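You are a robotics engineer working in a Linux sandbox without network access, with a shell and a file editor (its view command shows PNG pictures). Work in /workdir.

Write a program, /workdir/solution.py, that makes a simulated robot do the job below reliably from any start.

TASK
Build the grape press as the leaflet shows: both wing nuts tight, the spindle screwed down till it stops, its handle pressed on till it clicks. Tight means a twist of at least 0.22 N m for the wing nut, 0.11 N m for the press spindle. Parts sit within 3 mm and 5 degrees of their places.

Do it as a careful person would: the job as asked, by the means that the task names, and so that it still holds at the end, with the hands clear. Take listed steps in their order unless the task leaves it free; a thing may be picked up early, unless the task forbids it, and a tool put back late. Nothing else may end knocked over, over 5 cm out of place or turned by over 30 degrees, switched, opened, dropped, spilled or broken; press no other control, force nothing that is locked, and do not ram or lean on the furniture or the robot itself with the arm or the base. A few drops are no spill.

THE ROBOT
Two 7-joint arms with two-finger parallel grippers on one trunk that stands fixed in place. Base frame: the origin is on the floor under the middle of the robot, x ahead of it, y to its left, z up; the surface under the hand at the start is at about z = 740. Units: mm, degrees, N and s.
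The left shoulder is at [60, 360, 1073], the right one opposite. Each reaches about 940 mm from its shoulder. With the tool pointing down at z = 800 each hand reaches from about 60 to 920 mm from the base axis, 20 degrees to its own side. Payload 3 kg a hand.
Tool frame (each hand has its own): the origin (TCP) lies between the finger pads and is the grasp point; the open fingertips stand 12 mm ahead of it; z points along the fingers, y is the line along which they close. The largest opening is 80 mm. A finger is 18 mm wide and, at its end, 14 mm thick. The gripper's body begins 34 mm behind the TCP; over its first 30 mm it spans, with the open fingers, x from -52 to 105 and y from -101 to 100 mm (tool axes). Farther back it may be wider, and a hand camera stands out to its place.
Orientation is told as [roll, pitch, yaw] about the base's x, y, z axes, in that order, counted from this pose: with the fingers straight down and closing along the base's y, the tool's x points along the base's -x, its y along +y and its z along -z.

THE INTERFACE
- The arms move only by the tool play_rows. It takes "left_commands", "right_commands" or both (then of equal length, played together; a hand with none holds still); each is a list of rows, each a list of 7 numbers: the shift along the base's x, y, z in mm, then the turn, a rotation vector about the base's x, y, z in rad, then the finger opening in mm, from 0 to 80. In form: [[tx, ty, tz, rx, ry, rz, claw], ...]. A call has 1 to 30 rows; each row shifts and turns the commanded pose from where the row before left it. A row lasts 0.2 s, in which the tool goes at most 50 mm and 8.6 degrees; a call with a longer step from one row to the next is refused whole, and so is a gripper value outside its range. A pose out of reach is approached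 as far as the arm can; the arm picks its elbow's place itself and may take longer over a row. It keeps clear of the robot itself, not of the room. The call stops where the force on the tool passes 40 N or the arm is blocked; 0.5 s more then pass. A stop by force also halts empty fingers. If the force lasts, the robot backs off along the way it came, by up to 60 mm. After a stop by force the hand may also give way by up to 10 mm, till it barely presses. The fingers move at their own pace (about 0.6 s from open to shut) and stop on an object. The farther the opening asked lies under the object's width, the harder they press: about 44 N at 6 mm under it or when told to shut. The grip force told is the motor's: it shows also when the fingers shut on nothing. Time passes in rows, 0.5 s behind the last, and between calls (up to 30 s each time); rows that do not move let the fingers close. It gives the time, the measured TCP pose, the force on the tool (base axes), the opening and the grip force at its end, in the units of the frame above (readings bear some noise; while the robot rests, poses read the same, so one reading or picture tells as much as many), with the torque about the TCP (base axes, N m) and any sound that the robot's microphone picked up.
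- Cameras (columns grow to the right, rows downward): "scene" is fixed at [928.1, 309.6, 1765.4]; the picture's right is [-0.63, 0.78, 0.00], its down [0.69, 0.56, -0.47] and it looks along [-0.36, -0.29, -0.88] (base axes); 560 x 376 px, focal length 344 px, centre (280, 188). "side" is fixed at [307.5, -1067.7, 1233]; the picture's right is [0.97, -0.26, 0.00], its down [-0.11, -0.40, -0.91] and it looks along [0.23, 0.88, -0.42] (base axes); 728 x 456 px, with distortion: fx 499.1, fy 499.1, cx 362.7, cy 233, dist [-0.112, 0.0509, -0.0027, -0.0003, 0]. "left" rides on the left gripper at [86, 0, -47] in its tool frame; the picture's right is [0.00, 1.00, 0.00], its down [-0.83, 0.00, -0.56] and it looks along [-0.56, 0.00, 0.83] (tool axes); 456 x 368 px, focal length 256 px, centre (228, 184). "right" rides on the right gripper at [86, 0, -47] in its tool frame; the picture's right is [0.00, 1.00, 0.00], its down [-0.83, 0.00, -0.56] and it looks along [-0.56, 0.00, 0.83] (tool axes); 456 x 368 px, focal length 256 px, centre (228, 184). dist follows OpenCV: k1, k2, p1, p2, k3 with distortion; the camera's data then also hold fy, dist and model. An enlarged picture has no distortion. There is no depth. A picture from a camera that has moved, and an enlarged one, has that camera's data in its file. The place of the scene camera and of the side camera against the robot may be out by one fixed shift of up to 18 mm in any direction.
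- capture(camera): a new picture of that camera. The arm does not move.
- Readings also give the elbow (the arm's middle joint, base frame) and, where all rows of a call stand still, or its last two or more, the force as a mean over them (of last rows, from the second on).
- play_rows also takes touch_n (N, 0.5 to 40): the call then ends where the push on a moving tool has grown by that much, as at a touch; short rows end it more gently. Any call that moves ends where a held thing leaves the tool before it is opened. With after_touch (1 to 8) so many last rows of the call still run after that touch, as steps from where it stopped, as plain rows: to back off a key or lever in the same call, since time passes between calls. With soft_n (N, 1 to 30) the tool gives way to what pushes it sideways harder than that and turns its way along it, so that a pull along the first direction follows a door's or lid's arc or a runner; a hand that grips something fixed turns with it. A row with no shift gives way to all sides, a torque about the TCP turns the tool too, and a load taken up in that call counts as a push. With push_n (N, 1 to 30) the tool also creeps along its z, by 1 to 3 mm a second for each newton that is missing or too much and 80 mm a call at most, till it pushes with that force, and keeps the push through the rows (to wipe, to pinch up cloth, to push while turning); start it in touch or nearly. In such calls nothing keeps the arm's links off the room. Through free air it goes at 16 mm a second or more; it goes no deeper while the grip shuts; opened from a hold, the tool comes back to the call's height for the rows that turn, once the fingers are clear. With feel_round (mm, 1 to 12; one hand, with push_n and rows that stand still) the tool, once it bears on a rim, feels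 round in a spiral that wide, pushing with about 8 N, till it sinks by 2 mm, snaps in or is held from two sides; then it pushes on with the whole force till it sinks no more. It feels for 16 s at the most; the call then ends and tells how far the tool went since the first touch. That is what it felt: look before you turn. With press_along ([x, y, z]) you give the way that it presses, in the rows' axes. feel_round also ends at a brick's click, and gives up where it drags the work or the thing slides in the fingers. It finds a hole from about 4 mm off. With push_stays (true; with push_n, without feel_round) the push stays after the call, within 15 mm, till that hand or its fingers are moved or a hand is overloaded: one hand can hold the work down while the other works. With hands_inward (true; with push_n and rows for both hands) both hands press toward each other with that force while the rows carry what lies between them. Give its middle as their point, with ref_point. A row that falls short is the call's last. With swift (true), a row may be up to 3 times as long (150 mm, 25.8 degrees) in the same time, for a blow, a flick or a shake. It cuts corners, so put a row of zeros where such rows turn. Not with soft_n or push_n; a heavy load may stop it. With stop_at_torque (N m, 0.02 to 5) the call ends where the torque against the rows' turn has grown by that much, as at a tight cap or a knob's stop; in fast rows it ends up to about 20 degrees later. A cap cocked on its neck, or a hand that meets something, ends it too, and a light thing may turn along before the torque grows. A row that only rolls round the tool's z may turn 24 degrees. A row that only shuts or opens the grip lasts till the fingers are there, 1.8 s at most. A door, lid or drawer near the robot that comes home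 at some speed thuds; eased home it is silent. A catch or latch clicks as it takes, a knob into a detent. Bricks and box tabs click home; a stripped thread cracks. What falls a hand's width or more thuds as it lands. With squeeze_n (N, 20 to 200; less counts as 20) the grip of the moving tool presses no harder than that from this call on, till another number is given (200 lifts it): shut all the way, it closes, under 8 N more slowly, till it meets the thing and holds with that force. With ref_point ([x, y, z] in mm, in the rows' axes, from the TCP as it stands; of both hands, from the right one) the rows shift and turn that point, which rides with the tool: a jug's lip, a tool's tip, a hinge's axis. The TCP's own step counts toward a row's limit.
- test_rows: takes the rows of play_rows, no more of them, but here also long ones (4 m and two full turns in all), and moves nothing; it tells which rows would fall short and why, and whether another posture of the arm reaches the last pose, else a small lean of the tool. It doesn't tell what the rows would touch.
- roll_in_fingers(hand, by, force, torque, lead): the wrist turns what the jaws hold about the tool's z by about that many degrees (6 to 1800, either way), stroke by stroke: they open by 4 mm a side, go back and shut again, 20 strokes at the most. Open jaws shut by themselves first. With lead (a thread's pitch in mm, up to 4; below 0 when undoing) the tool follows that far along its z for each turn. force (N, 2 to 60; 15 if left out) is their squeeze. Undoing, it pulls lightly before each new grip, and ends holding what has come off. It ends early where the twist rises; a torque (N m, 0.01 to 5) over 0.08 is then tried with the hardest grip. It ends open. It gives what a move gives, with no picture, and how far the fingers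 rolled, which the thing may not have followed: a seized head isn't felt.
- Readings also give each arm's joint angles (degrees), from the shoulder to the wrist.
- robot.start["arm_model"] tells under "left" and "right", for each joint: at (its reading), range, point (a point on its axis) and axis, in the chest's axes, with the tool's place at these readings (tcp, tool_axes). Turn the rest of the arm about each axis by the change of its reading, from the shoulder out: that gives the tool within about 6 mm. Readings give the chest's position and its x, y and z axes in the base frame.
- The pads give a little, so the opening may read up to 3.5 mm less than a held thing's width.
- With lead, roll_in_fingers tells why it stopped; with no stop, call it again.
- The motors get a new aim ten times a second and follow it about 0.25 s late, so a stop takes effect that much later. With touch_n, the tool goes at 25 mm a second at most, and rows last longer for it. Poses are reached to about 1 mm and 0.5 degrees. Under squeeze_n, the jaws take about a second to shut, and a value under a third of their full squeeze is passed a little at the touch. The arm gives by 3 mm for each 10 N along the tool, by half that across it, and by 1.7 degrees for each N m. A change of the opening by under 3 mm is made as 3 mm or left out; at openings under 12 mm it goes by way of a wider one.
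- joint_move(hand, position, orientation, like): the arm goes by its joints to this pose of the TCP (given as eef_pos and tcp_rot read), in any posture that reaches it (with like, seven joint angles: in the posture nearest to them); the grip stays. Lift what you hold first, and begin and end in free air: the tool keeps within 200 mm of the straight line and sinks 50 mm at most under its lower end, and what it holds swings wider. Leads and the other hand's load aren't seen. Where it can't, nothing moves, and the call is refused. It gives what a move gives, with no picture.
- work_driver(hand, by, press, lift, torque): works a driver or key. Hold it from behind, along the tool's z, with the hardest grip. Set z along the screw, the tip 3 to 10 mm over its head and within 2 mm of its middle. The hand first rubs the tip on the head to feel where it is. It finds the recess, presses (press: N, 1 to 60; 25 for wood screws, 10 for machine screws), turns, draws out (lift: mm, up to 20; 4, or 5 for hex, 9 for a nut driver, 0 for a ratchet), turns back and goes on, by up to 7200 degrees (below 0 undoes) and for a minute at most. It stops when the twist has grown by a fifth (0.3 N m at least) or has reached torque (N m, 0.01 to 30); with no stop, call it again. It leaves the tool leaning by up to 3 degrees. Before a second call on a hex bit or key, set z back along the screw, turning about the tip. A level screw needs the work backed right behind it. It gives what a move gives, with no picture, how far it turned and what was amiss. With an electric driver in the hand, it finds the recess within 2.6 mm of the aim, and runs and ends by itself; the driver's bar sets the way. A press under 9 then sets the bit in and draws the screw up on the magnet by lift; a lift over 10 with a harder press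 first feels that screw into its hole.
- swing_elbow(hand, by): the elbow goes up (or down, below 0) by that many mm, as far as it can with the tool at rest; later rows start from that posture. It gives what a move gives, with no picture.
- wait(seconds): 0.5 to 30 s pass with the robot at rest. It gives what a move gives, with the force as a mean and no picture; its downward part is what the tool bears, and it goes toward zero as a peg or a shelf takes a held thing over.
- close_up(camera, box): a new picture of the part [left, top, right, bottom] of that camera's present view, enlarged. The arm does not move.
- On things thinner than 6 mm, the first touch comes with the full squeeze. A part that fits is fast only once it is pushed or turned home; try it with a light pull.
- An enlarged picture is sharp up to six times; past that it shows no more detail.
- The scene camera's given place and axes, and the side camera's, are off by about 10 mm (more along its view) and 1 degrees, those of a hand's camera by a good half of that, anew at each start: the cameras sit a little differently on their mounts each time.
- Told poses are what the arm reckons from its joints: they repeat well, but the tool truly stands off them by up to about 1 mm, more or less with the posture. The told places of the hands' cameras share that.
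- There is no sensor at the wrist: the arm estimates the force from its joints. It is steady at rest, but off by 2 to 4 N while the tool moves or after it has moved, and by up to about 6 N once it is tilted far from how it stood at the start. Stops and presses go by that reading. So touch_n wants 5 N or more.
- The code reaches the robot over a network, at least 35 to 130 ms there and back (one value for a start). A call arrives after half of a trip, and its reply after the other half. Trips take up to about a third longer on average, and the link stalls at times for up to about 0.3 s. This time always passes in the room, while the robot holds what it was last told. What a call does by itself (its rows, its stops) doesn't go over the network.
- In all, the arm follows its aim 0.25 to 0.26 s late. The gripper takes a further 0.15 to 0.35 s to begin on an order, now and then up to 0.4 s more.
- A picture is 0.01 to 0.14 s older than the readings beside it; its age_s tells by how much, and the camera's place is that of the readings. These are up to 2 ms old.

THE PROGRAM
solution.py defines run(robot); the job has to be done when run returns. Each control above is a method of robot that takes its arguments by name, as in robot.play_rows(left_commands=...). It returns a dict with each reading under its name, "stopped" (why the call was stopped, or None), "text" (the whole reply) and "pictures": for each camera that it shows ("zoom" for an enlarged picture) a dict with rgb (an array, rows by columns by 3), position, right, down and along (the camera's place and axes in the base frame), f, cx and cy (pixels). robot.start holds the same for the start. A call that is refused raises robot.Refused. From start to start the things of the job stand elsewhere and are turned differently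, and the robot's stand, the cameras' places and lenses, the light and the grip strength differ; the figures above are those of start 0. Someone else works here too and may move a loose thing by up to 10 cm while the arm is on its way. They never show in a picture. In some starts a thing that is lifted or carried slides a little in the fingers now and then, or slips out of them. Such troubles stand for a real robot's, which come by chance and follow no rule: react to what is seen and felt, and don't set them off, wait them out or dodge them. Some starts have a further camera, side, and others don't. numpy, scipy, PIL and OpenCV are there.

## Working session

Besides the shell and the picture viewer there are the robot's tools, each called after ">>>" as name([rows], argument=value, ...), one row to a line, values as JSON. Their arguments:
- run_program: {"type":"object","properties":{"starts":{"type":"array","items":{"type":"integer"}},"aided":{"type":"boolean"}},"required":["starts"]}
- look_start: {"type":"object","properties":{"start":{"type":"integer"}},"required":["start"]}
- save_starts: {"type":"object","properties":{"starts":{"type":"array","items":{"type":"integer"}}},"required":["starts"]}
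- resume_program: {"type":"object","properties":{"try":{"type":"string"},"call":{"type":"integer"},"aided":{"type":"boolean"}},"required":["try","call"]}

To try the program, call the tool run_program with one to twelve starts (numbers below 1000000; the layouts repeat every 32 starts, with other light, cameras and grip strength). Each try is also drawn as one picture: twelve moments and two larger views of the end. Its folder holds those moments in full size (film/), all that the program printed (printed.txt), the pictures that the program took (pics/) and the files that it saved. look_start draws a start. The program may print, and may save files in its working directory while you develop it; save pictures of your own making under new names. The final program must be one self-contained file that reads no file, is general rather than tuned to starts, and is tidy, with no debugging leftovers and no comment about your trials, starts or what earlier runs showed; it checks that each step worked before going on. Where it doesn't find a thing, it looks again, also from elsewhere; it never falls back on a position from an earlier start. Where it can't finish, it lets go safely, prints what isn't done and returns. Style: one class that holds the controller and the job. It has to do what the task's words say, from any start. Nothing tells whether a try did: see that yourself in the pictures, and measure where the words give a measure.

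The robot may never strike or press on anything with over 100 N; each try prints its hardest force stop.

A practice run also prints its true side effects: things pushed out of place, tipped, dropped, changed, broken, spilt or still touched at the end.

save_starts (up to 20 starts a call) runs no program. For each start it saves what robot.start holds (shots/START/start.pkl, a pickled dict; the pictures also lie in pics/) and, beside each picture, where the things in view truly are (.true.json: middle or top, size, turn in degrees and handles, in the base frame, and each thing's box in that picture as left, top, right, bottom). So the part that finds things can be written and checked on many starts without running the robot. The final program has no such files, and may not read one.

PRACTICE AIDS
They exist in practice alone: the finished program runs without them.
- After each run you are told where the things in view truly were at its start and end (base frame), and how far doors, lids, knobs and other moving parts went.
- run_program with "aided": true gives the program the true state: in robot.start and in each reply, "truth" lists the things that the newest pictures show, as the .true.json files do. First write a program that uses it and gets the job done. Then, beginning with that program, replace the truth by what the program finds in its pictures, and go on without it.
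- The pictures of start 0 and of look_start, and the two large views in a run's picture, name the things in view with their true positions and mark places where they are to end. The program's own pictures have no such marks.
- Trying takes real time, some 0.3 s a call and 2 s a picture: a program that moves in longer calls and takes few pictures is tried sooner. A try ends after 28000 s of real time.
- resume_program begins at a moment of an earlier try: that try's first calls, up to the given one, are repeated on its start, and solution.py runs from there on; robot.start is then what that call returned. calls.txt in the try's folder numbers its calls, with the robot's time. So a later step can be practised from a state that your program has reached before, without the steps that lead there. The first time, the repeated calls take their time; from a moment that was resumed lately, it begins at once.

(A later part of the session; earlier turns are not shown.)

```bash
cd /workdir; cat src/c_vision.py
```

```text
# Pictures.  Colours are judged against the bench top, so that light and colour cast drop out.

THIRDS = np.full(3, 1 / 3, np.float32)
BURNT = 252


def ramp(values, low, high):
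    return np.clip((values - low) / (high - low), 0, 1)


def tones(rgb):
    """Log brightness, redness and blueness of colours."""
    return cv2.transform(np.log(rgb + np.float32(6)), np.float32([THIRDS, (1, -1, 0), (0, -1, 1)]))


def smoothed(rgb, blur):
    return cv2.GaussianBlur(rgb, (0, 0), blur)


def bench_tint(pictures):
    """Redness and blueness of the bench top: the commonest bright colour that is not burnt out."""
    pixels = np.vstack([tones(smoothed(rgb, 1.5))[cv2.dilate(rgb.max(axis=2), np.ones((3, 3))) < BURNT][::9] for rgb in pictures])
    pixels = pixels[pixels[:, 0] > np.percentile(pixels[:, 0], 40), 1:]
    tint = np.median(pixels, axis=0)
    for width in (0.1, 0.06, 0.04, 0.04):
        tint = np.average(pixels, 0, np.exp(-((pixels - tint) ** 2).sum(axis=1) / width ** 2 / 2) + 1e-12)
    return tint.astype(np.float32)


def paint_likeness(paint, tone):
    """From 0 to 1, how well tones (relative to the bench top) agree with a kind of surface."""
    light, red, blue = tone[..., 0], tone[..., 1], tone[..., 2]
    if paint == RED:
        return ramp(red + 0.3 * np.clip(blue, -0.3, 0.1), 0.36, 0.52)
    if paint == OAK:
        return ramp(red, 0.08, 0.18) * ramp(-blue, 0.08, 0.18) * ramp(-red, -0.7, -0.55)
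    if paint == BROWN:
        return ramp(red, 0.12, 0.22) * ramp(blue, -0.28, -0.18) * ramp(-red, -0.7, -0.55) * ramp(-light, 0.1, 0.3)
    if paint == IRON:
        return ramp(-light, 0.6, 0.95) * ramp(-red, -0.22, -0.12)
    if paint == STEEL:
        return ramp(-red, -0.16, -0.08) * ramp(blue, -0.16, -0.08)
    if paint == PAPER:
        return ramp(blue - red, 0.04, 0.1) * ramp(light, -0.6, -0.4)
    if paint == BENCH:
        return ramp(-np.hypot(red, blue), -0.14, -0.08) * ramp(light, -0.8, -0.6)
    return np.ones_like(light)


def steel_sheen(tone):
    return ramp(tone[..., 2] - tone[..., 1], 0.05, 0.11)


def restored(rgb, tint):
    """A picture with its burnt-out channels filled in: green as on the bench top, and red by how yellow the rest is."""
    red, green, blue = cv2.split(np.float32(rgb))
    as_bench = np.minimum(blue, 222) * np.exp(-tint[1])
    green = np.maximum(green, (green >= BURNT) * as_bench)
    red = np.maximum(red, (red >= BURNT) * green * np.exp(tint[0]) * np.clip((green + 6) / (as_bench + 6), 0.5, 1.6) ** 0.7)
    return np.uint16(np.dstack([red, green, blue]))


def make_view(picture, tint, mount):
    """A picture with its camera's frame; mount corrects the frame that the robot tells."""
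    told = np.eye(4)
    told[:3] = np.column_stack([picture[key] for key in ("right", "down", "along", "position")])
    told[:3, :3] = Rotation.from_matrix(told[:3, :3]).as_matrix()
    raw = np.ascontiguousarray(picture["rgb"], np.uint8)
    rgb = restored(raw, tint)
    light = np.percentile(tones(rgb[::4, ::4])[..., 0], 70)
    return Item(raw=raw, rgb=rgb, told=told, frame=told @ mount, f=picture["f"], bench=np.float32([light, *tint]),
                centre=np.array([picture["cx"], picture["cy"]]) - 0.5, size=np.array(rgb.shape[1::-1]), screens=[])


def project(view, points):
    """Pixels and depths of points."""
    local = (np.asarray(points) - view.frame[:3, 3]) @ view.frame[:3, :3]
    depth = np.maximum(local[..., 2], 1e-3)
    return view.centre + view.f * local[..., :2] / depth[..., None], depth


def on_level(view, pixels, z):
    """Where the rays through pixels meet the level z."""
    pixels = np.atleast_2d(pixels)
    rays = np.c_[(pixels - view.centre) / view.f, np.ones(len(pixels))] @ view.frame[:3, :3].T
    return view.frame[:3, 3] + rays * ((z - view.frame[2, 3]) / np.minimum(rays[:, 2:], -1e-3))


def in_picture(view, pixels, border=0):
    inside = (pixels >= border) & (pixels <= view.size - 1 - border)
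    return inside[..., 0] & inside[..., 1]


def unhidden(view, points, things):
    """Which points none of the things, given as (shape, frame), hides from the camera."""
    free = np.ones(len(points), bool)
    eye = view.frame[:3, 3]
    middles = np.reshape([frame[:3, :3] @ body.middle + frame[:3, 3] for body, frame in things], (-1, 3)) - eye
    beside = (middles ** 2).sum(axis=1)[:, None] - (middles @ unit(points - eye).T) ** 2
    crossed = beside < np.array([body.radius ** 2 for body, _ in things])[:, None]
    for k in np.flatnonzero(crossed.any(axis=1)):
        near, back = free & crossed[k], inverse(things[k][1])
        free[near] = ~hidden_by(things[k][0], carry(back, points[near]), carry(back, eye))
    return free


def visible_edges(view, body, frame, others, most):
    """The edge samples of a shape that a view shows, with their outward normals in the picture."""
    edges = body.edges
    sight = unit(carry(inverse(frame), view.frame[:3, 3]) - edges[:, :3])
    faces_a, faces_b = (edges[:, 6:9] * sight).sum(axis=1) > 0, (edges[:, 9:12] * sight).sum(axis=1) > 0
    rim = faces_a != faces_b
    points = carry(frame, edges[:, :3])
    pixels, depth = project(view, points)
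    index = np.flatnonzero((rim | (faces_a & faces_b & (edges[:, 12] == 0))) & in_picture(view, pixels, 3))
    share = max(1.0, len(index) / most)
    index = index[np.arange(0, len(index) - 0.5, share).astype(int)]
    probes = points[index] + edges[index, 13:14] * frame[:3, 2]
    index = index[unhidden(view, probes, [(body, frame), *others, *view.screens])]
    points, pixels, depth, edges = points[index], pixels[index], depth[index], edges[index]
    along = project(view, points + 0.1 * edges[:, 3:6] @ frame[:3, :3].T)[0] - pixels
    outward = project(view, points + 0.1 * (edges[:, 6:9] + edges[:, 9:12]) @ frame[:3, :3].T)[0] - pixels
    normals = unit(along[:, ::-1] * (1, -1))
    normals *= np.where((normals * outward).sum(axis=1) < 0, -1, 1)[:, None]
    scale = depth / view.f
    length = share * edges[:, 14] * np.minimum(np.linalg.norm(along, axis=1) * scale * 10, 1)
    return Item(points=points, pixels=pixels, normals=normals, scale=scale, rim=rim[index], paint=body.paint[index],
                length=length * np.where(rim[index], 1.0, 0.6))


def edge_candidates(view, seen, reach):
    """For each sample, the offsets (mm) and strengths of the four best edges along its normal."""
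    reach_px = reach / np.median(seen.scale)
    blur = 0.9 if reach_px < 16 else 1.6 if reach_px < 40 else 3.0
    step = blur * 0.7
    half = max(int(reach_px / step), 1) + 5
    steps = (np.arange(-half, half + 1) * step).astype(np.float32)
    line = seen.pixels[:, None] + steps[None, :, None] * seen.normals[:, None]
    aside = seen.normals[:, None, ::-1] * (1.6 * blur, -1.6 * blur)
    low = np.maximum(seen.pixels.min(axis=0) - steps[-1] - 5 * blur, 0).astype(int)
    high = (seen.pixels.max(axis=0) + steps[-1] + 5 * blur).astype(int) + 2
    picture = smoothed(view.rgb[low[1]:high[1], low[0]:high[0]], blur)
    rgb = sum(cv2.remap(picture, (line - low + k * aside).astype(np.float32), None, cv2.INTER_LINEAR,
                        borderMode=cv2.BORDER_REPLICATE) / np.float32(3) for k in (-1, 0, 1))
    change = (rgb[:, 2:] - rgb[:, :-2]) * np.exp(-np.float32([view.bench[1], 0, view.bench[2]]))
    slope = np.sqrt(np.abs(6 * (change * change) @ THIRDS - 5 * (change @ THIRDS) ** 2))
    before, peak, after = slope[:, 2:-4], slope[:, 3:-3], slope[:, 4:-2]
    contrast = peak / (rgb[:, 4:-4] @ THIRDS + 15)
    tone = tones(rgb) - view.bench
    inner, outer = tone[:, 1:-7], tone[:, 7:-1]
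    strength = np.where((peak > before) & (peak >= after), contrast ** 2 / (contrast ** 2 + 0.05 ** 2), 0)
    for paint in np.unique(seen.paint):
        gloss = 0.7 * ramp(-np.median(seen.scale), -0.3, -0.15) if paint == RED else 0.0
        strength[seen.paint == paint] *= np.maximum(paint_likeness(paint, inner[seen.paint == paint]), gloss)
    strength *= 1 - 0.8 * steel_sheen(outer) * (seen.rim & (seen.paint == STEEL))[:, None]
    offset = steps[4:-4] + step * np.clip((after - before) / (2 * (2 * peak - before - after) + 1e-9), -0.5, 0.5)
    best = np.argsort(-strength, axis=1)[:, :4]
    return np.take_along_axis(offset, best, 1) * seen.scale[:, None], np.take_along_axis(strength, best, 1)


def edge_evidence(views, body, frame, reach, others, pivot, most):
    """Edge candidates of all views, and how each sample's offset follows a change of the
    thing's frame (six columns) and of the camera's mount (six more)."""
    parts = []
    for view in views:
        seen = visible_edges(view, body, frame, others, most)
        if len(seen.points) < 3:
            continue
        local = carry(inverse(view.frame), seen.points)
        pull = np.c_[seen.normals, -(seen.normals * local[:, :2]).sum(axis=1) / local[:, 2]]
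        world = pull @ view.frame[:3, :3].T
        rates = np.c_[world, np.cross(seen.points - pivot, world), -pull, -np.cross(local, pull)]
        parts.append((*edge_candidates(view, seen, reach), rates, seen.length, seen.scale))
    if not parts:
        return None
    return Item(**dict(zip(("offsets", "strengths", "rates", "length", "scale"), map(np.concatenate, zip(*parts)))))


def agreement(evidence, moved, width):
    """Share of the edge length that has an edge of the picture close by."""
    widths = np.hypot(width, 0.6 * evidence.scale)
    match = [strength * np.exp(-np.float32((offset - moved) / widths) ** 2 / 2)
             for offset, strength in zip(evidence.offsets.T, evidence.strengths.T)]
    return np.max(match, axis=0) @ evidence.length / evidence.length.sum()


def fit(views, body, frame, freedom, reach, others=(), pivot=None, mount_freedom=None, most=500):
    """Lays a shape's edges on the pictures' edges.  The rows of freedom are the motions that are
    allowed, each of its likely size.  Gives the frame, the agreement and the edge length seen."""
    pivot = carry(frame, body.middle) if pivot is None else pivot
    basis = np.c_[freedom, np.zeros((len(freedom), 6))]
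    if mount_freedom is not None:
        basis = np.r_[basis, np.c_[np.zeros((6, 6)), np.diag(mount_freedom)]]
    cameras = [view.frame for view in views]
    state, now, dice = np.zeros(len(basis)), frame, np.random.default_rng(0)
    stages = [reach * 0.5 ** k for k in range(6) if reach * 0.5 ** k > 1.6] + [1.4, 1.2]
    for stage, span in enumerate(stages):
        evidence = edge_evidence(views, body, now, span, others, pivot + state @ basis[:, :3], most)
        if evidence is None:
            return Item(frame=frame, score=0.0, length=0.0)
        rates = evidence.rates @ basis.T
        weight = evidence.length / 10 / (0.3 ** 2 + (0.5 * evidence.scale) ** 2)
        step = np.zeros(len(basis))
        if stage == 0 and span > 2.5:
            few = slice(None, None, len(rates) // 300 + 1)
            sample = Item(**{key: value[few] for key, value in vars(evidence).items()})
            for spread, width in ((1.0, 0.25 * span), (0.35, 0.15 * span)):
                trials = step + np.r_[np.zeros((1, len(basis))), spread * dice.normal(size=(400, len(basis)))]
                step = trials[np.argmax(agreement(sample, trials @ rates[few].T, width) - 0.004 * (trials ** 2).sum(axis=1))]
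        for width in np.array([0.3, 0.25, 0.2, 0.2]) * span:
            misses = evidence.offsets - (rates @ step)[:, None]
            match = evidence.strengths * np.exp(-(misses / np.hypot(width, 0.6 * evidence.scale)[:, None]) ** 2 / 2)
            match *= (weight / (match.sum(axis=1) + 0.25))[:, None]
            normal = rates.T @ (rates * match.sum(axis=1)[:, None]) + np.eye(len(basis))
            step = np.linalg.solve(normal, rates.T @ (match * evidence.offsets).sum(axis=1) - state)
        state = state + step
        change = state @ basis
        now = nudged(frame, change[:6], pivot)
        for view, camera in zip(views, cameras):
            view.frame = nudged(camera, np.r_[camera[:3, :3] @ change[6:9], camera[:3, :3] @ change[9:]], camera[:3, 3])
    return Item(frame=now, score=agreement(evidence, rates @ step, 0.5), length=evidence.length.sum())


def track(views, body, frame, freedom, others, pivot=None):
    """A fit of a thing that is most likely where it was thought to be, but may have shifted."""
    near = fit(views, body, frame, 0.25 * freedom, 2.2, others, pivot)
    far = fit(views, body, frame, freedom, 8, others, pivot)
    return far if far.score > near.score + 0.08 else near


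def fit_held(views, body, frame, tool, swivel, others):
    """A fit of a thing between the pads, where it may have slid down or swung."""
    down = unit(np.cross(tool[:3, 1], np.cross(tool[:3, 1], (0, 0, 1))))
    tries = [(0, 1, 1.5, 3), (0, 3, 10, 14), *[(slide, 1.5, 2, 4) for slide in (3.5, 7, 10.5, 14)]]
    fits = [fit(views, body, shift(slide * down) @ frame, freedom((play, 0.4), play, swivel, (0.4, swing), tool), reach, others, tool[:3, 3])
            for slide, play, swing, reach in tries]
    aside = [np.linalg.norm(np.cross(carry(found.frame @ inverse(frame), tool[:3, 3]) - tool[:3, 3], down)) for found in fits]
    return fits[np.argmax([found.score + 0.03 * ((found is fits[0]) - min(way, 5)) for found, way in zip(fits, aside)])]


def freedom(slide, lift, swivel, lean, axes=np.eye(4)):
    """Likely motions along x and y, along z, about z and about x and y of the axes (mm, degrees)."""
    sizes = np.r_[np.broadcast_to(slide, 2), lift, np.radians(np.broadcast_to(lean, 2)), np.radians(swivel)]
    return (np.kron(np.eye(2), axes[:3, :3].T) * sizes[:, None])[sizes > 0]


def mosaic(view, tiles):
    """One view of twice the size from a view and its four enlarged quarters."""
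    width, height = view.size
    rgb = cv2.resize(view.rgb, None, fx=2, fy=2)
    for tile, (left, top) in zip(tiles, ((0, 0), (0, height), (width, 0), (width, height))):
        part = rgb[top:top + height, left:left + width]
        part[:] = tile.rgb * (part.mean(axis=(0, 1)) / tile.rgb.mean(axis=(0, 1)))
    return Item(**{**vars(view), "rgb": rgb, "f": 2 * view.f, "centre": 2 * view.centre + 0.5, "size": 2 * view.size})


def calibrate(views, base):
    """Fits the base's frame together with the mount of the camera that took the views, and corrects these."""
    for reach, slack in ((36, 1.0), (18, 0.6), (6, 0.3), (2, 0.15)):
        found = fit(views, SHAPES["base"], base, freedom(16 * slack, 0.7 * (reach < 3), 5 * slack, 0), reach,
                    mount_freedom=slack * np.array([5, 5, 10, 0.012, 0.012, 0.012]))
        base = found.frame
    return found
```

```bash
cd /workdir; cat src/d_detect.py src/e_arm.py
```

```text
# Finding things.  For each kind of surface the views vote on a grid of cells; shapes are then
# searched for in the grid and proven by their edges.


# The least score that proves a thing of each kind.
PROOF = {"rack": 0.28, "stand": 0.33, "stave": 0.42, "ram": 0.38, "hoop": 0.38, "sleeve": 0.28,
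         "beam": 0.33, "nut": 0.42, "spindle": 0.28, "handle": 0.38}


def paint_map(view, paint, things, bench):
    """At low resolution: how much each pixel looks like the paint (0 to 255), up to which height over the
    bench known things fill it (255 where it tells nothing), and the weight of its vote under that height."""
    scale = min(1.0, 260 / view.f)
    tone = tones(smoothed(cv2.resize(view.rgb, None, fx=scale, fy=scale, interpolation=cv2.INTER_AREA), 0.6)) - view.bench
    like = paint_likeness(paint, tone)
    if paint == STEEL:
        dark = cv2.morphologyEx(tone[..., 0].copy(), cv2.MORPH_BLACKHAT, np.ones((19, 19)))
        like *= np.maximum(0.4 * ramp(dark, 0.2, 0.4), steel_sheen(tone))
    ceiling = np.zeros(like.shape, np.uint8)
    if paint not in (OAK, PAPER, BENCH):
        coarse = np.mgrid[2:like.shape[1]:4, 2:like.shape[0]:4].T / scale
        beyond = inside_by(bench, on_level(view, coarse.reshape(-1, 2), BENCH_Z)) < 0
        ceiling = cv2.resize(np.uint8(255 * beyond).reshape(coarse.shape[:2]), like.shape[::-1], interpolation=cv2.INTER_NEAREST)
    outlines, filled = [], np.zeros_like(ceiling)
    for body, frame in [*things, *view.screens]:
        for piece in body.solids:
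            corners = carry(frame, piece.corners)
            pixels, depth = project(view, corners)
            alike = piece.paint in (paint, ANY, PAPER) or paint == BROWN or (paint, piece.paint) == (STEEL, IRON)
            if depth.min() > 5:
                outlines.append((255 if alike else min(int(corners[:, 2].max() - BENCH_Z) + 3, 254), pixels))
    for height, pixels in sorted(outlines, key=lambda entry: entry[0]):
        hull = cv2.convexHull(np.round((pixels + 0.5) * scale - 0.5).astype(np.int32))
        cv2.fillConvexPoly(filled, hull, height)
        cv2.polylines(filled, [hull], True, height, 3)
    ceiling = np.maximum(ceiling, filled)
    like = np.uint8(255 * like * (ceiling < 255))
    return np.dstack([like, ceiling, np.maximum(like, np.where(ceiling < 255, np.uint8(70), np.uint8(15)))]), scale


def paint_grid(views, paint, things, bench, low, high, pitch):
    """For the cells of a box, the share of the views in which they look like the paint."""
    size = np.maximum(np.ceil((np.subtract(high, low)) / pitch), 1).astype(int)
    origin = np.add(low, pitch / 2)
    votes, voters = np.zeros((2, *size[::-1]), np.uint16)
    for view in views:
        picture, scale = paint_map(view, paint, things, bench)
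        lens = np.eye(3)
        lens[:2] = np.c_[np.eye(2) * view.f, view.centre + 0.5] * scale - [(0, 0, 0.5)] * 2
        to_pixels = lens @ (inverse(view.frame) @ shift(origin) @ np.diag([pitch, pitch, pitch, 1]))[:3]
        for level in range(size[2]):
            plane = np.c_[to_pixels[:, :2], to_pixels[:, 3] + level * to_pixels[:, 2]]
            like, ceiling, weight = cv2.split(cv2.warpPerspective(picture, plane, size[:2], borderValue=(0, 255, 0),
                                                                  flags=cv2.INTER_NEAREST | cv2.WARP_INVERSE_MAP))
            height = int(np.clip(origin[2] + level * pitch - BENCH_Z, 0, 254))
            votes[level] += like
            voters[level] += cv2.max(weight, cv2.inRange(ceiling, 0, height))
    return Item(cells=votes / (voters + np.float32(255)), origin=origin, pitch=pitch)


def grid_values(grid, points):
    cells = (points - grid.origin) / grid.pitch
    return ndimage.map_coordinates(grid.cells, np.moveaxis(cells, -1, 0)[::-1], order=1, mode="grid-constant")


def bench_top(views, base):
    """The lowest and the highest corner (x, y) of the bench top that the base stands on."""
    low = base[:3, 3] - (500, 800, 3)
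    grid = paint_grid(views, BENCH, [], None, low, low + (1100, 1600, 6), 6)
    gain, spans = grid.cells[0].T - 0.5, [slice(None), slice(None)]
    for axis in (0, 1, 0, 1):
        total = np.cumsum(gain[:, spans[1]].sum(axis=1) if axis == 0 else gain[spans[0]].sum(axis=0))
        middle = int((base[axis, 3] - low[axis]) / grid.pitch)
        spans[axis] = slice(total[:middle].argmin() + 1, middle + total[middle:].argmax() + 1)
    return low[:2] + grid.pitch * np.array([[span.start for span in spans], [span.stop for span in spans]])


def find_leaflet(views, base):
    """The leaflet as a list of one or none, from the front of its paper-coloured footprint."""
    low = base[:3, 3] - (0, 800, 0)
    grid = paint_grid(views, PAPER, [(SHAPES["base"], base)], None, low, low + (560, 1600, 4), 4)
    y, x = np.mgrid[-60:61, -60:61] * 4.0
    best, found = 0.35, []
    for yaw in range(-40, 41):
        local = carry(turn("z", -yaw), np.dstack([x, y, 0 * x]))
        inside = np.minimum(local[..., 0], 210 - np.abs(local[..., 1]))
        kernel = np.sign(inside) * (np.abs(inside) < 18) * (local[..., 0] < 70)
        scores = cv2.filter2D(grid.cells[0], -1, kernel / (kernel > 0).sum(), borderType=cv2.BORDER_REPLICATE)
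        _, score, _, cell = cv2.minMaxLoc(scores)
        if score > best:
            frame = shift(*(grid.origin[:2] + 4 * np.array(cell)), BENCH_Z) @ turn("z", yaw)
            best, found = score, [Item(kind="leaflet", frame=frame, resting=True, score=score)]
    return found


def inside_by(bench, points):
    """How far points lie inside the bench top's edges."""
    inside = np.minimum(points[..., :2] - bench[0], bench[1] - points[..., :2])
    return np.minimum(inside[..., 0], inside[..., 1])


def lying(kind, down):
    """The frame in which a shape touches the level 0 with one of its own directions pointing down."""
    return shift(0, 0, (SHAPES[kind].corners @ down).max()) @ spin(Rotation.align_vectors([(0, 0, -1)], [down])[0].as_rotvec())


@cache
def probes_of(kind):
    """Points in a shape and in a shell round it, its centre, and the normals of the sides and the frames that it can rest in."""
    body, dice = SHAPES[kind], np.random.default_rng(0)
    width = np.clip(body.radius / 6, 7, 30)
    points = dice.uniform(body.corners.min(0) - width, body.corners.max(0) + width, (12000, 3))
    depth = np.concatenate([depth_in(body, part) for part in np.array_split(points, 12)])
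    inner, shell = points[depth > 0], points[(depth > -width) & (depth < -0.4 * width)]
    planes = np.unique(np.round(ConvexHull(body.corners).equations, 4) + 0.0, axis=0)
    heights = -(planes[:, :3] @ inner.mean(0) + planes[:, 3])
    feet = inner.mean(0) + planes[:, :3] * heights[:, None]
    soles, rests = planes[(feet @ planes[:, :3].T + planes[:, 3]).max(axis=1) < 0.03], {}
    for plane in soles:
        rest = lying(kind, plane[:3])
        height = carry(rest, body.corners)[:, 2].max()
        if height < 100 or kind == "beam":
            rests.setdefault((round(tilt_of(rest) / 8), round(height / 2)), rest)
    return Item(inner=inner[:70], shell=shell[:90], centre=inner.mean(0), soles=soles[:, :3],
                rests=[np.eye(4)] if kind in FIXTURES else list(rests.values()))


def search_grid(grid, kind, seeds, rest):
    """Up to three unlike frames of a shape through some seeds that fill the grid well, with their scores.
    With a rest, the shape lies so on the bench; without, anyhow."""
    body, probes, dice = SHAPES[kind], probes_of(kind), np.random.default_rng(1)
    if rest is None:
        turns = Rotation.from_quat(dice.normal(size=(1200, 4)))
    else:
        turns = Rotation.from_euler("z", dice.uniform(0, 2 * np.pi, 1200 if kind in FIXTURES else 400)) * Rotation.from_matrix(rest[:3, :3])
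    places = dice.choice(seeds, len(turns)) - turns.apply(dice.choice(probes.inner, len(turns)) - body.middle)
    if rest is not None:
        places[:, 2] = BENCH_Z + carry(rest, body.middle)[2]
    points = np.vstack([probes.inner, probes.shell]) - body.middle
    weights = np.r_[np.full(len(probes.inner), 1 / len(probes.inner)), np.full(len(probes.shell), -0.7 / len(probes.shell))]

    def score():
        spots = points @ turns.as_matrix().transpose(0, 2, 1) + places[:, None]
        return grid_values(grid, spots) @ weights - 0.03 * np.maximum(BENCH_Z - spots[:, :len(probes.inner), 2].min(axis=1), 0)

    best = np.argsort(-score())[:16 if rest is None else 6]
    for spread in (1.0, 0.8, 0.6, 0.4, 0.3, 0.2, 0.1):
        change = spread * dice.normal(size=(len(best), 14, 6)) * (1 if rest is None else (1, 1, 0, 0, 0, 1))
        change[:, 0] = 0
        change, parents = change.reshape(-1, 6), np.repeat(best, 14)
        places, turns = places[parents] + 1.6 * grid.pitch * change[:, :3], Rotation.from_rotvec(0.25 * change[:, 3:]) * turns[parents]
        scores = score()
        best = scores.reshape(-1, 14).argmax(axis=1) + 14 * np.arange(len(best))
    results = []
    for k in sorted(best, key=lambda k: -scores[k]):
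        frame = shift(places[k]) @ spin(turns[k].as_rotvec()) @ shift(-body.middle)
        if all(depth_in(body, carry(inverse(other) @ frame, probes.inner)).min() < -1.3 * grid.pitch for other, _ in results):
            results.append((frame, scores[k]))
    return results[:3]


def best_views(views, points, count):
    """The views that show some points most finely."""
    def fineness(view):
        pixels, depths = project(view, points)
        return np.mean(view.f / depths * (in_picture(view, pixels) & unhidden(view, points, view.screens)))
    ranks = [fineness(view) for view in views]
    return [views[k] for k in np.argsort(ranks)[::-1][:count] if ranks[k] > 0]


def placed(things, but=None):
    return [(SHAPES[thing.kind], thing.frame) for thing in things if thing is not but]


def middle_of(thing):
    return carry(thing.frame, SHAPES[thing.kind].middle)


def near_to(thing, points, margin):
    """Which points lie in a thing or within a margin of it."""
    body = SHAPES[thing.kind]
    near = (points - middle_of(thing)) ** 2 @ np.ones(3) < (body.radius + margin) ** 2
    for part in np.array_split(np.flatnonzero(near), near.sum() // 2000 + 1):
        near[part] = depth_in(body, carry(inverse(thing.frame), points[part])) > -margin
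    return near


def prove(views, thing, reach, others, most=500):
    """The thing fitted to the edges of the views, with a score for how well they bear it out."""
    body, free = SHAPES[thing.kind], not thing.resting
    swivel = np.clip(35 * reach / body.radius, 1, 14)
    found = fit(views, body, thing.frame, freedom(reach / 2, reach / 2 * free, swivel, swivel * free), reach, others, most=most)
    return Item(kind=thing.kind, frame=found.frame, resting=thing.resting, score=found.score * min(1.0, found.length / body.radius / 6))


def merit(thing):
    """The score, with credit for a plain rest and for explaining much, and less for lying in the bench or on its head."""
    body = SHAPES[thing.kind]
    sunk = max(0, BENCH_Z - 4 - carry(thing.frame, body.corners)[:, 2].min())
    upset = thing.kind in ("beam", "handle") and tilt_of(thing.frame) > 150
    return thing.score + 0.06 * thing.resting + 0.1 * np.log(body.radius) - 0.05 * sunk - 0.07 * upset


def settled(thing):
    """The thing as it would rest on the bench, on the side that faces it most."""
    soles = probes_of(thing.kind).soles @ thing.frame[:3, :3].T
    frame = nudged(thing.frame, np.r_[0, 0, 0, np.cross(soles[soles[:, 2].argmin()], (0, 0, -1))], middle_of(thing))
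    return Item(kind=thing.kind, frame=shift(0, 0, BENCH_Z - carry(frame, SHAPES[thing.kind].corners)[:, 2].min()) @ frame, resting=True)


def lookalikes(thing):
    """Other ways in which a thing could lie and look nearly the same."""
    def about(axis, height, angle=180):
        return shift(0, 0, height) @ turn(axis, angle) @ shift(0, 0, -height)

    changes = {"stave": [about("y", height) for height in (47.5, 39.5, 55.5)],
               "beam": [about("x", 9), *[shift(step) @ about("x", 9, angle) for step in (-14, -7, 7, 14) for angle in (0, 180)]],
               "nut": [turn("z", yaw) for yaw in range(30, 180, 30)],
               "spindle": [*[shift(0, 0, step) for step in (-6, -3, 3, 6)], *[about("y", -57, angle) for angle in (-10, -5, 5, 10)]],
               "handle": [about("x", 11.7)]}.get(thing.kind, [])
    others = [Item(kind=thing.kind, frame=thing.frame @ change, resting=False) for change in changes]
    if thing.resting:
        propped = [Item(kind=thing.kind, frame=shift(0, 0, RACK_FLOOR * (thing.kind == "stave")) @ other.frame, resting=False)
                   for other in [thing, *others[:1]]]
        return [settled(other) for other in others] + propped
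    rest = settled(thing)
    return others + [rest] * bool(gap_between(rest.frame, thing.frame) < 8)


def guesses_at(grid, kinds, seeds):
    """Likely things through the seeds, best first."""
    guesses = [Item(kind=kind, frame=frame, resting=rest is not None, score=score) for kind in kinds
               for rest in [*probes_of(kind).rests, *[None] * (kind not in FIXTURES)]
               for frame, score in search_grid(grid, kind, seeds, rest)]
    guesses.sort(key=lambda guess: -merit(guess) - 0.1 * (tilt_of(guess.frame) < 1))
    return [guess for guess in guesses if guess.score > max(0.15, 0.6 * guesses[0].score)][:10]


def identify(views, grid, kinds, seeds, others, strictness):
    """The thing that explains some seeds of the grid best, or None."""
    proofs = []
    for guess in guesses_at(grid, kinds, seeds):
        near = best_views(views, carry(guess.frame, probes_of(guess.kind).inner[:12]), 8)
        proofs.append((prove(near[::2], guess, 2.2 * grid.pitch, others, 120), near))
        if len(proofs) > 3 and max(proof.score for proof, _ in proofs) < 0.1:
            break
    proofs = sorted((entry for entry in proofs if entry[0].score > 0.15), key=lambda entry: -merit(entry[0]))[:3]
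    proofs = [prove(near, thing, 4, others, 250) for proof, near in proofs for thing in [proof, *lookalikes(proof)]]
    return max((proof for proof in proofs if proof.score > strictness * PROOF[proof.kind]), key=merit, default=None)


def find_things(views, wanted, known, bench, low, high, strictness=1.0):
    """Looks for the wanted kinds (a list, with repeats) in a box that holds the known things too."""
    found, wanted, pitch = [], list(wanted), 3
    for paint in sorted({SHAPES[kind].solids[0].paint for kind in wanted}):
        grid = paint_grid(views, paint, placed(known + found), bench, low, high, pitch)
        cells = np.argwhere(grid.cells > 0.2)
        points = grid.origin + pitch * cells[:, ::-1]
        for thing in known + found:
            grid.cells[tuple(cells[near_to(thing, points, 2)].T)] = 0
        seeds = (ndimage.uniform_filter(grid.cells, 3) - 0.25 * ndimage.uniform_filter(grid.cells, 15))[tuple(cells.T)]
        misses = 0
        while misses < 12 and seeds.max(initial=0) > 0.2:
            kinds = sorted({kind for kind in wanted if SHAPES[kind].solids[0].paint == paint})
            if not kinds:
                break
            seed = points[seeds.argmax()]
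            around = np.linalg.norm(points - seed, axis=1) < 1.5 * pitch
            thing = identify(views, grid, kinds, points[around & (seeds > 0.5 * seeds.max())], placed(known + found), strictness)
            seeds[np.linalg.norm(points - seed, axis=1) < 7 * pitch] = 0
            if thing:
                found.append(thing)
                wanted.remove(thing.kind)
                grid.cells[tuple(cells[near_to(thing, points, 4)].T)] = 0
                seeds[near_to(thing, points, 14)] = 0
            else:
                misses += 1
    return found


# The hand and the arm.

DOWN = np.diag([-1.0, 1.0, -1.0, 1.0])
HANDS = ("left", "right")
SIDE = {"left": 1, "right": -1}
CAMERA, SIGHT = np.array([86.0, 0, -47]), np.array([-0.56, 0, 0.83])
# The arm gives by this many degrees for each N m.
GIVE = 1.7


def tool_frame(position, yaw=0.0, pitch=0.0):
    """The tool with its fingers down, pitched and then turned about the upright."""
    return shift(position) @ turn("z", yaw) @ turn("y", pitch) @ DOWN


def tool_for_camera(position, yaw, pitch):
    """The tool's frame that puts its camera at a place."""
    return tool_frame(position, yaw, pitch) @ shift(-CAMERA)


def tool_for_sight(target, distance, yaw, pitch):
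    """The tool's frame whose camera looks at a point from a distance."""
    return tool_frame(target, yaw, pitch) @ shift(-CAMERA - distance * SIGHT)


def hand_boxes(opening):
    """The hand as boxes in the tool's frame: lowest and highest corner of each."""
    half = opening / 2
    finger = [((-9, half, -7), (9, half + 14.5, 11.8)), ((-10, half + 2, -16), (10, half + 20, -7)),
              ((-11, half + 2, -35), (11, half + 26.5, -16))]
    other = [((low[0], -high[1], low[2]), (high[0], -low[1], high[2])) for low, high in finger]
    body = [((-20, -101, -64), (20, 101, -34)), ((-32, -104, -130), (32, 104, -64)), ((-52, -16, -84), (-20, 16, -44)),
            ((73, -14, -85), (110, 14, -48)), ((30, -7, -100), (73, 7, -68)), ((-52, -92, -160), (62, 92, -108)),
            ((-65, -65, -270), (65, 65, -160))]
    return np.array(finger + other + body, float)


def finger_shapes():
    """What one finger hides from the hand's camera, for each side, with the jaws shut."""
    pad = [(x, y, z) for x in (-9.5, 9.5) for y in (0.3, 15) for z in (-7, 11.5)]
    root = [(x, y, z) for x in (-11, 11) for y, z in ((3, -7), (15, -7), (10, -35), (27, -35), (27, -24))]
    return {side: shape(*[solid(np.multiply(part, (1, side, 1)), ANY, drawn=False) for part in (pad, root)], spacing=20)
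            for side in (-1, 1)}


FINGERS = finger_shapes()


def box_distance(points, boxes):
    """Distance of the nearest point to each box; below zero inside it."""
    beyond = np.abs(points[:, None] - boxes.mean(axis=1)) - (boxes[:, 1] - boxes[:, 0]) / 2
    return (np.linalg.norm(np.maximum(beyond, 0), axis=2) + np.minimum(beyond.max(axis=2), 0)).min(axis=0, initial=999)


def box_corners(boxes):
    choice = np.array([(i, j, k) for i in (0, 1) for j in (0, 1) for k in (0, 1)])
    return boxes[:, choice, np.arange(3)]


def arm_of(model, chest):
    tool = shift(np.add(model["tcp"], chest))
    tool[:3, :3] = Rotation.from_matrix(np.transpose(model["tool_axes"])).as_matrix()
    points = np.add(model["point"], chest)
    return Item(at=np.radians(model["at"]), limits=np.radians(model["range"]), points=points, axes=unit(model["axis"]),
                tool=tool, shoulder=points[0])


def arm_pose(arm, joints):
    """At these joint angles (rad): the tool's frame, its Jacobian (in 300 mm and rad), and the joints' points and axes."""
    turns = Rotation.from_rotvec(arm.axes * (joints - arm.at)[:, None]).as_matrix()
    rotation, offset, axes, points = np.eye(3), np.zeros(3), [], []
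    for point, axis, step in zip(arm.points, arm.axes, turns):
        axes.append(rotation @ axis)
        points.append(rotation @ point + offset)
        rotation = rotation @ step
        offset = points[-1] - rotation @ point
    frame = shift(rotation @ arm.tool[:3, 3] + offset)
    frame[:3, :3] = rotation @ arm.tool[:3, :3]
    return frame, np.r_[np.cross(axes, frame[:3, 3] - points).T / 300, np.transpose(axes)], points, axes


def lean_and_yaw(frame):
    """The tool's orientation as a yaw followed by a lean about a level axis (rotation vector)."""
    axis = np.cross((0, 0, -1), frame[:3, 2])
    lean = unit(axis) * np.arctan2(np.linalg.norm(axis), -frame[2, 2])
    return lean, heading(-(spin(-lean) @ frame)[:3, 0])


def bearing(arm, frame):
    """Direction from the shoulder to the wrist."""
    return heading(carry(frame, (0, 0, -207)) - arm.shoulder)


def posture_for(arm, side, frame, margin=6.0):
    """Joint angles (rad) of an easy posture that reaches the frame, or None."""
    if np.linalg.norm(carry(frame, (0, 0, -207)) - arm.shoulder) > 810:
        return None
    toward = bearing(arm, frame)
    roll = wrap(side * (lean_and_yaw(frame)[1] - toward) + 45) - 45
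    joints = np.radians([-side * toward, 20, 0, 110, 0, 50, roll])
    low, high = arm.limits[:, 0] + np.radians(margin), arm.limits[:, 1] - np.radians(margin)
    low[3] = np.radians(31)
    for _ in range(40):
        joints = np.clip(joints, low, high)
        now, jacobian = arm_pose(arm, joints)[:2]
        miss = np.r_[(frame[:3, 3] - now[:3, 3]) / 300, rotvec_of(frame @ inverse(now))]
        if np.abs(miss).max() < 0.002:
            return joints
        step = jacobian.T @ np.linalg.solve(jacobian @ jacobian.T + 0.001 * np.eye(6), miss)
        joints = joints + step / max(1, np.abs(step).max() / 0.4)
    return None


def path(start, end, stride, yaw_near=0.0, arm=None):
    """Frames from start to end, at most a stride and 8 degrees apart: in a straight line, or on an arc
    round an arm's shoulder.  Of the ways to turn, the change of yaw nearest to yaw_near is taken."""
    centre, sweep = (arm.shoulder, wrap(bearing(arm, end) - bearing(arm, start))) if arm else (np.zeros(3), 0.0)
    end = nudged(end, np.radians([0, 0, 0, 0, 0, -sweep]), centre)
    (lean_a, yaw_a), (lean_b, yaw_b) = lean_and_yaw(start), lean_and_yaw(end)
    yaw = yaw_near + wrap(yaw_b - yaw_a - yaw_near)

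    def frame_at(t):
        frame = tool_frame((0, 0, 0), yaw_a + t * yaw)
        frame = shift(start[:3, 3] + t * (end[:3, 3] - start[:3, 3])) @ spin(lean_a + t * (lean_b - lean_a)) @ frame
        return nudged(frame, np.radians([0, 0, 0, 0, 0, t * sweep]), centre)

    samples = [frame_at(t) for t in np.linspace(0, 1, 9)]
    pace = max(max(gap_between(a, b) / stride, angle_between(a, b) / 8) for a, b in zip(samples, samples[1:]))
    count = max(1, int(np.ceil(8 * pace)))
    return [frame_at(k / count) for k in range(1, count + 1)]


def rows_of(start, frames, opening):
    return [[*map(float, b[:3, 3] - a[:3, 3]), *map(float, rotvec_of(b @ inverse(a))), float(opening)]
            for a, b in zip([start] + frames, frames)]
```

```bash
cd /workdir; cat src/f_plan.py
```

```text
# Grips, and the room that the hand has for them.

ROUND = tuple(range(0, 360, 15))
# For each kind, best first: the spot between the pads, the yaws of the jaws, the width, the steepest pitch
# at which the grip serves to mount the part and, for a part that lies on its side, rolls about its x axis.
GRIPS = {
    "stave": [((0, 0, 68), (0, 180), 14, 23), ((0, 0, 64), (90, 270), 30, -1), ((0, 0, 91), (0, 180), 6, 16),
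              *[((0, 0, z), yaws, width, -1) for z in (45, 22, 6) for yaws, width in (((0, 180), 14), ((90, 270), 30))],
              ((0, 0, 86), (90, 270), 30, -1)],
    "ram": [((0, 0, 64), ROUND, 22, 16), ((0, 0, 46), ROUND, 22, -1)],
    "hoop": [((0, 73, 10), (90, 270), 8, 16), ((0, -73, 10), (90, 270), 8, 16),
             *[(carry(turn("z", yaw), (0, 58, 10)), (yaw, yaw + 180), 5, -1) for yaw in (45, 90, 135, 225, 270, 315)]],
    "sleeve": [((0, 0, 32), ROUND, 23, 53), ((0, 0, 20), ROUND, 23, -1)],
    "beam": [((0, 0, 12), (0, 180), 34, 16), ((25, 0, 12), (0, 180), 34, 8), ((-25, 0, 12), (0, 180), 34, 8),
             *[((x, 0, 12), (0, 180), 34, -1) for x in (50, -50, 80, -80)],
             *[((x, y, 9), (0, 180), 18, -1, 90) for x in (26, -26, 60, -60) for y in (11, -11)]],
    "nut": [((0, 0, 15), (90, 270), 38, 8), ((0, 0, 9), (0, 180, -25, 25, 155, 205), 18, 8),
            *[((x, 0, 14), (0, 180), 4, -1) for x in (19, -19)],
            ((0, 0, 14.5), [yaw + off for yaw in (90, 270) for off in (-20, -13, -7, 7, 13, 20)], 38, -1), ((0, 0, 12), ROUND, 38, -1)],
    "spindle": [((0, 0, 67), ROUND, 27, 53), ((0, 0, 42), ROUND, 13, -1), ((0, 0, 20), ROUND, 13, -1)],
    "handle": [((0, 0, 12), (0, 180), 24, 0), ((0, 0, 12), (-25, 25, 155, 205), 24, -1),
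               *[((x, 0, 12), (0, 180), width, -1, *range(0, 180, 15)) for x, width in ((27, 8), (-27, 8), (49, 14), (-49, 14))]],
}
# The yaws by which a kind looks the same.
ALIKE = {"ram": ROUND, "sleeve": ROUND, "spindle": ROUND}
MARGINS, CELL, CORNER, CELLS = (3, 6, 12, 21), 1.5, np.array([-200.0, -1100.0]), np.array([1000, 1470])


def box_skin(boxes, spacing):
    points = []
    for low, high in boxes:
        counts = np.ceil((high - low) / spacing).astype(int)
        steps = np.indices(counts + 1).reshape(3, -1).T
        points.append(low + steps[((steps == 0) | (steps == counts)).any(axis=1)] * (high - low) / counts)
    return np.vstack(points)


@cache
def hand_skin(opening):
    """Points on the fingers and on the rest of the hand."""
    boxes = hand_boxes(opening)
    return box_skin(boxes[:6], 4), box_skin(boxes[6:], 8)


def wrist_skin(arm, joints):
    """Points on the underside of the wrist and of the forearm, which bulges to the robot's middle."""
    points, axes = arm_pose(arm, joints)[2:]
    back, inward = -axes[4] * np.sign(axes[4] @ (points[5] - points[3])), axes[5] * -np.sign(arm.axes[5, 1] * arm.shoulder[1])
    balls = np.array([(0, -15, 52), (0, 30, 52), (0, 70, 54), (60, 90, 42), (120, 92, 36), (180, 65, 42), (225, 25, 55), (270, 0, 60)])
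    middles = points[5] + balls[:, :1] * back + balls[:, 1:2] * inward
    return (middles[:, None] + balls[:, 2, None, None] * lathe((1, 0), (0.87, -0.5), (0.5, -0.87), (0, -1), sides=12)).reshape(-1, 3)


def cells_of(points):
    return tuple(np.clip(np.round((points[:, :2] - CORNER) / CELL).astype(int), 0, CELLS - 1).T)


def relief_of(things):
    """For each margin, a map of the heights that keep that far from the things."""
    top = np.zeros(CELLS, np.uint16)
    for thing in things:
        points = carry(thing.frame, SHAPES[thing.kind].skin)
        np.maximum.at(top, cells_of(points), np.uint16(10 * points[:, 2]))
    maps = []
    for inner, margin in zip((0, *MARGINS), MARGINS):
        top = cv2.dilate(top, cv2.getStructuringElement(cv2.MORPH_ELLIPSE, (2 * round((margin - inner) / CELL) + 1,) * 2))
        maps.append(np.maximum(top / np.float32(10) + np.float32(margin / 2), np.float32(BENCH_Z + 1.2)))
    return maps


def headroom(heights, points):
    return (points[:, 2] - heights[cells_of(points)]).min()


def hand_headroom(relief, tool, opening, grade=0):
    """How far the hand stays over a relief, with the margins of a grade from 0 to 2."""
    fingers, body = hand_skin(opening)
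    return min(headroom(relief[grade], carry(tool, fingers)), headroom(relief[grade + 1], carry(tool, body) - (0, 0, 2)))


def lean_of(tool):
    return 180 - tilt_of(tool)


@cache
def all_grips(kind):
    return [Item(frame=shift(spot) @ turn("x", roll) @ tool_frame((0, 0, 0), yaw, pitch), width=width, pitch=abs(pitch),
                 mounts=abs(pitch) <= steepest, cost=4 * min(rank, 1 + rank / 3))
            for rank, (spot, yaws, width, steepest, *rolls) in enumerate(GRIPS[kind])
            for roll, yaw, pitch in product(rolls or [0], yaws, np.arange(-180, 180, 7.5))]


def hand_passes(frame, kind, grip, opening):
    """Whether the open hand can come straight down to a grip on a thing, and leave it so."""
    points = carry(frame, SHAPES[kind].skin[::2])
    boxes, back = hand_boxes(opening), inverse(frame @ grip)
    return all(box_distance(carry(back, points - (0, 0, rise)), boxes).min() > 0.5 for rise in (8, 20, 35, 55))


def grip_with_room(thing, grip, relief):
    """The grip with an opening that there is room for, raised or off the middle as far as that takes; or None."""
    for spare, off in ((16, 0), (9, 0), (8, 4.5), (8, -4.5)):
        tool = thing.frame @ grip.frame @ shift(off, 0, -2)
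        rise = max(0.0, 0.01 - hand_headroom(relief, tool, grip.width + spare))
        raised = inverse(thing.frame) @ shift(0, 0, rise) @ tool
        spot = carry(inverse(raised), grip.frame[:3, 3])
        if abs(spot[0]) < 7.5 and abs(spot[1]) < 2 and spot[2] < 9.6:
            gaps = box_distance(carry(inverse(raised), SHAPES[thing.kind].skin), hand_boxes(grip.width + 3))
            if gaps[:6].min() > 0 and gaps[6:].min() > 3 and hand_passes(thing.frame, thing.kind, raised, grip.width + spare):
                cost = grip.cost + 0.15 * rise + 0.3 * (16 - spare) + abs(off)
                return Item(**{**vars(grip), "frame": raised, "opening": grip.width + spare, "cost": cost})
    return None


def free_spots(relief, bench, outlines):
    """Places on the bench and, for each of some sets of points round a place, how much room they have to spare there."""
    room = cv2.distanceTransform(np.uint8(relief[0] < BENCH_Z + 2), cv2.DIST_L2, 3) * CELL
    spots = np.mgrid[bench[0, 0]:bench[1, 0]:25, bench[0, 1]:bench[1, 1]:25].reshape(2, -1).T
    spares = []
    for outline in outlines:
        points = (spots[:, None] + np.unique(np.round(outline[:, :2] / 8), axis=0) * 8).reshape(-1, 2)
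        spares.append(np.minimum(room[cells_of(points)], inside_by(bench, points) - 20).reshape(len(spots), -1).min(axis=1))
    return spots, np.array(spares)


def roll_out(kind, downs):
    """For a part that is let go with one of these of its own directions pointing down, the one that points down in the end."""
    arms = SHAPES[kind].corners - probes_of(kind).centre
    for _ in range(3000):
        lowest = arms[(downs @ arms.T).argmax(axis=-1)]
        downs = unit(downs - 0.01 * unit(lowest - downs * (lowest * downs).sum(axis=-1, keepdims=True)))
    return downs


def tipping_frames(thing):
    """Frames just over the level 0 from which an overturned part falls back toward its foot; the surest and gentlest first."""
    kind, ways = thing.kind, []
    downs = np.array([[turn(axis, angle + error)[:3, :3] @ -thing.frame[2, :3] for error in (0, -7, 7)]
                      for axis, angle in product("xy", np.arange(-120, 121, 7.5))])
    for (down, *_), ends in zip(downs, roll_out(kind, downs)):
        start, end = lying(kind, down), max((lying(kind, end) for end in ends), key=tilt_of)
        fall = (carry(start, probes_of(kind).centre) - carry(end, probes_of(kind).centre))[2]
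        if tilt_of(end) < tilt_of(thing.frame) - 28:
            ways += [(tilt_of(end) + 0.6 * abs(tilt_of(start) - tilt_of(end)) + fall + drop, shift(0, 0, drop) @ start)
                     for drop in (0, 6, 14, 24, 36) if fall + drop < 65]
    return [frame for _, frame in sorted(ways, key=lambda way: way[0])]


def tidied(kind, frame):
    """The same pose told in a standard way: parts with like ends have the upper end as their top,
    and round parts have their x axis level."""
    if kind in ("hoop", "sleeve") and frame[2, 2] < -0.1:
        frame = frame @ nudged(np.eye(4), np.radians([0, 0, 0, 0, 180, 0]), SHAPES[kind].middle)
    if kind in ALIKE:
        level = np.cross(frame[:3, 2], (0, 0, 1) if tilt_of(frame) > 20 else (0, -1, 0))
        frame = frame @ turn("z", heading(level @ frame[:3, :3]))
    return frame


def skin_of(thing):
    return carry(thing.frame, SHAPES[thing.kind].skin)


def neighbours(thing, others, reach):
    """Those of the others that come within a reach of a thing, nearest first."""
    tree = cKDTree(skin_of(thing))
    gaps = [tree.query(skin_of(other), distance_upper_bound=reach)[0].min() for other in others]
    return [others[k] for k in np.argsort(gaps) if gaps[k] < reach and others[k] is not thing]


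def catches_on(points, other, margin):
    """Whether points that are lifted straight up come within a margin of a thing that they are now clear of."""
    points = points[~near_to(other, points, margin + 1)]
    return any(near_to(other, points + (0, 0, rise), margin).any() for rise in range(5, 75, 5))


def slides_free(points, slide, others):
    """Whether points slide without going into any of the things."""
    for other in others:
        clear = points[~near_to(other, points, -0.5)]
        if any(near_to(other, clear + share * slide, -1.0).any() for share in (0.15, 0.4, 0.7, 1.0)):
            return False
    return True


def ways_out(thing, fixed, loose):
    """Level slides, shortest first, after which a thing can be lifted clear of all that hangs over it."""
    points, near = skin_of(thing)[::2], neighbours(thing, fixed, 60)
    if not any(catches_on(points, other, 2.5) for other in near):
        return [np.zeros(3)]
    others = near + neighbours(thing, loose, 60)
    slides = (length * turn("z", yaw)[:3, 0] for length in (8, 16, 28, 44, 64) for yaw in range(0, 360, 30))
    return list(islice((slide for slide in slides if not any(catches_on(points + slide, other, 4) for other in near)
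                        and slides_free(points, slide, others)), 4))


def touches_on(thing):
    """Frames in which the shut fingertips bear on the top of a thing, near its middle first."""
    points, middle = skin_of(thing), carry(thing.frame, probes_of(thing.kind).inner.mean(axis=0))
    tops = points[points[:, 2] > points[:, 2].max() - 15]
    spots = tops[np.unique(np.round((tops - middle)[:, :2] / 9), axis=0, return_index=True)[1]]
    for spot, yaw in product(sorted(spots, key=lambda spot: np.linalg.norm((spot - middle)[:2])), range(0, 360, 30)):
        aside = np.abs(carry(inverse(tool_frame(spot, yaw)), tops)[:, :2]) - (9, 14.5)
        under, well_under = (tops[aside.max(axis=1) < -inset, 2].max(initial=0) for inset in (-2, 4))
        if well_under > under - 1:
            yield tool_frame((*spot[:2], under + 11.8), yaw)


# The steps of the leaflet.  For each kind: its places on the base, the thing that it is laid to, how high
# over its place it first meets the press, and how high the straight way down ends.
BEAM_Z = ROD_STEP + 36
RAM_TOP = PLATEAU_Z + 83
STEPS = {
    "stave": Item(places=[turn("z", 22.5 + 45 * k) @ shift(SOCKET_RADIUS, 0, SOCKET_FLOOR) @ turn("z", 90) for k in range(8)],
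                  guide="base", entry=PLATEAU_Z - SOCKET_FLOOR, stop=0),
    "ram": Item(places=[shift(0, 0, PLATEAU_Z)], guide="base", entry=SOCKET_FLOOR + 95 - PLATEAU_Z, stop=0),
    "hoop": Item(places=[shift(0, 0, SOCKET_FLOOR + 79) @ turn("z", 90)], guide="base", entry=16, stop=0),
    "sleeve": Item(places=[shift(0, y, ROD_STEP) for y in (-ROD_Y, ROD_Y)], guide="base", entry=ROD_TOP - ROD_STEP, stop=6.5),
    "beam": Item(places=[shift(0, 0, BEAM_Z) @ turn("z", 90)], guide="base", entry=ROD_TOP - BEAM_Z, stop=0),
    "nut": Item(places=[shift(0, y, BEAM_Z + 18) for y in (-ROD_Y, ROD_Y)], guide="base", entry=ROD_TOP - BEAM_Z - 18, stop=8),
    "spindle": Item(places=[shift(0, 0, RAM_TOP)], guide="beam", entry=BEAM_Z + 24 - RAM_TOP, stop=16.3),
    "handle": Item(places=[shift(0, 0, RAM_TOP + 74) @ turn("z", 90)], guide="beam", entry=12, stop=1.5),
}
# A thread is started by this turn in the grip that brought the part.
FIRST_STROKE = 50
# For the parts that are screwed: the height, width and opening of the grip, the thread's pitch, the turn
# of a stroke, and the twist (N m) to end with.
THREADS = {"nut": Item(spot=16, width=18, opening=47, pitch=1.3, stroke=180, torque=0.55),
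           "spindle": Item(spot=67, width=27, opening=38, pitch=4.0, stroke=270, torque=0.25)}
# The parts that are driven home once they are put on.
DRIVEN = (*THREADS, "handle")


def sits(kind, frame, place, rise=0.0):
    """Whether a part sits on its place, or over it by up to a rise."""
    local = inverse(place) @ tidied(kind, frame)
    yaw = wrap(heading(local[:, 0]), 180) * (kind in ("stave", "hoop", "beam"))
    return np.hypot(*local[:2, 3]) < 2.8 and -2.8 < local[2, 3] < rise + 2.8 and max(tilt_of(local), abs(yaw)) < 5
```

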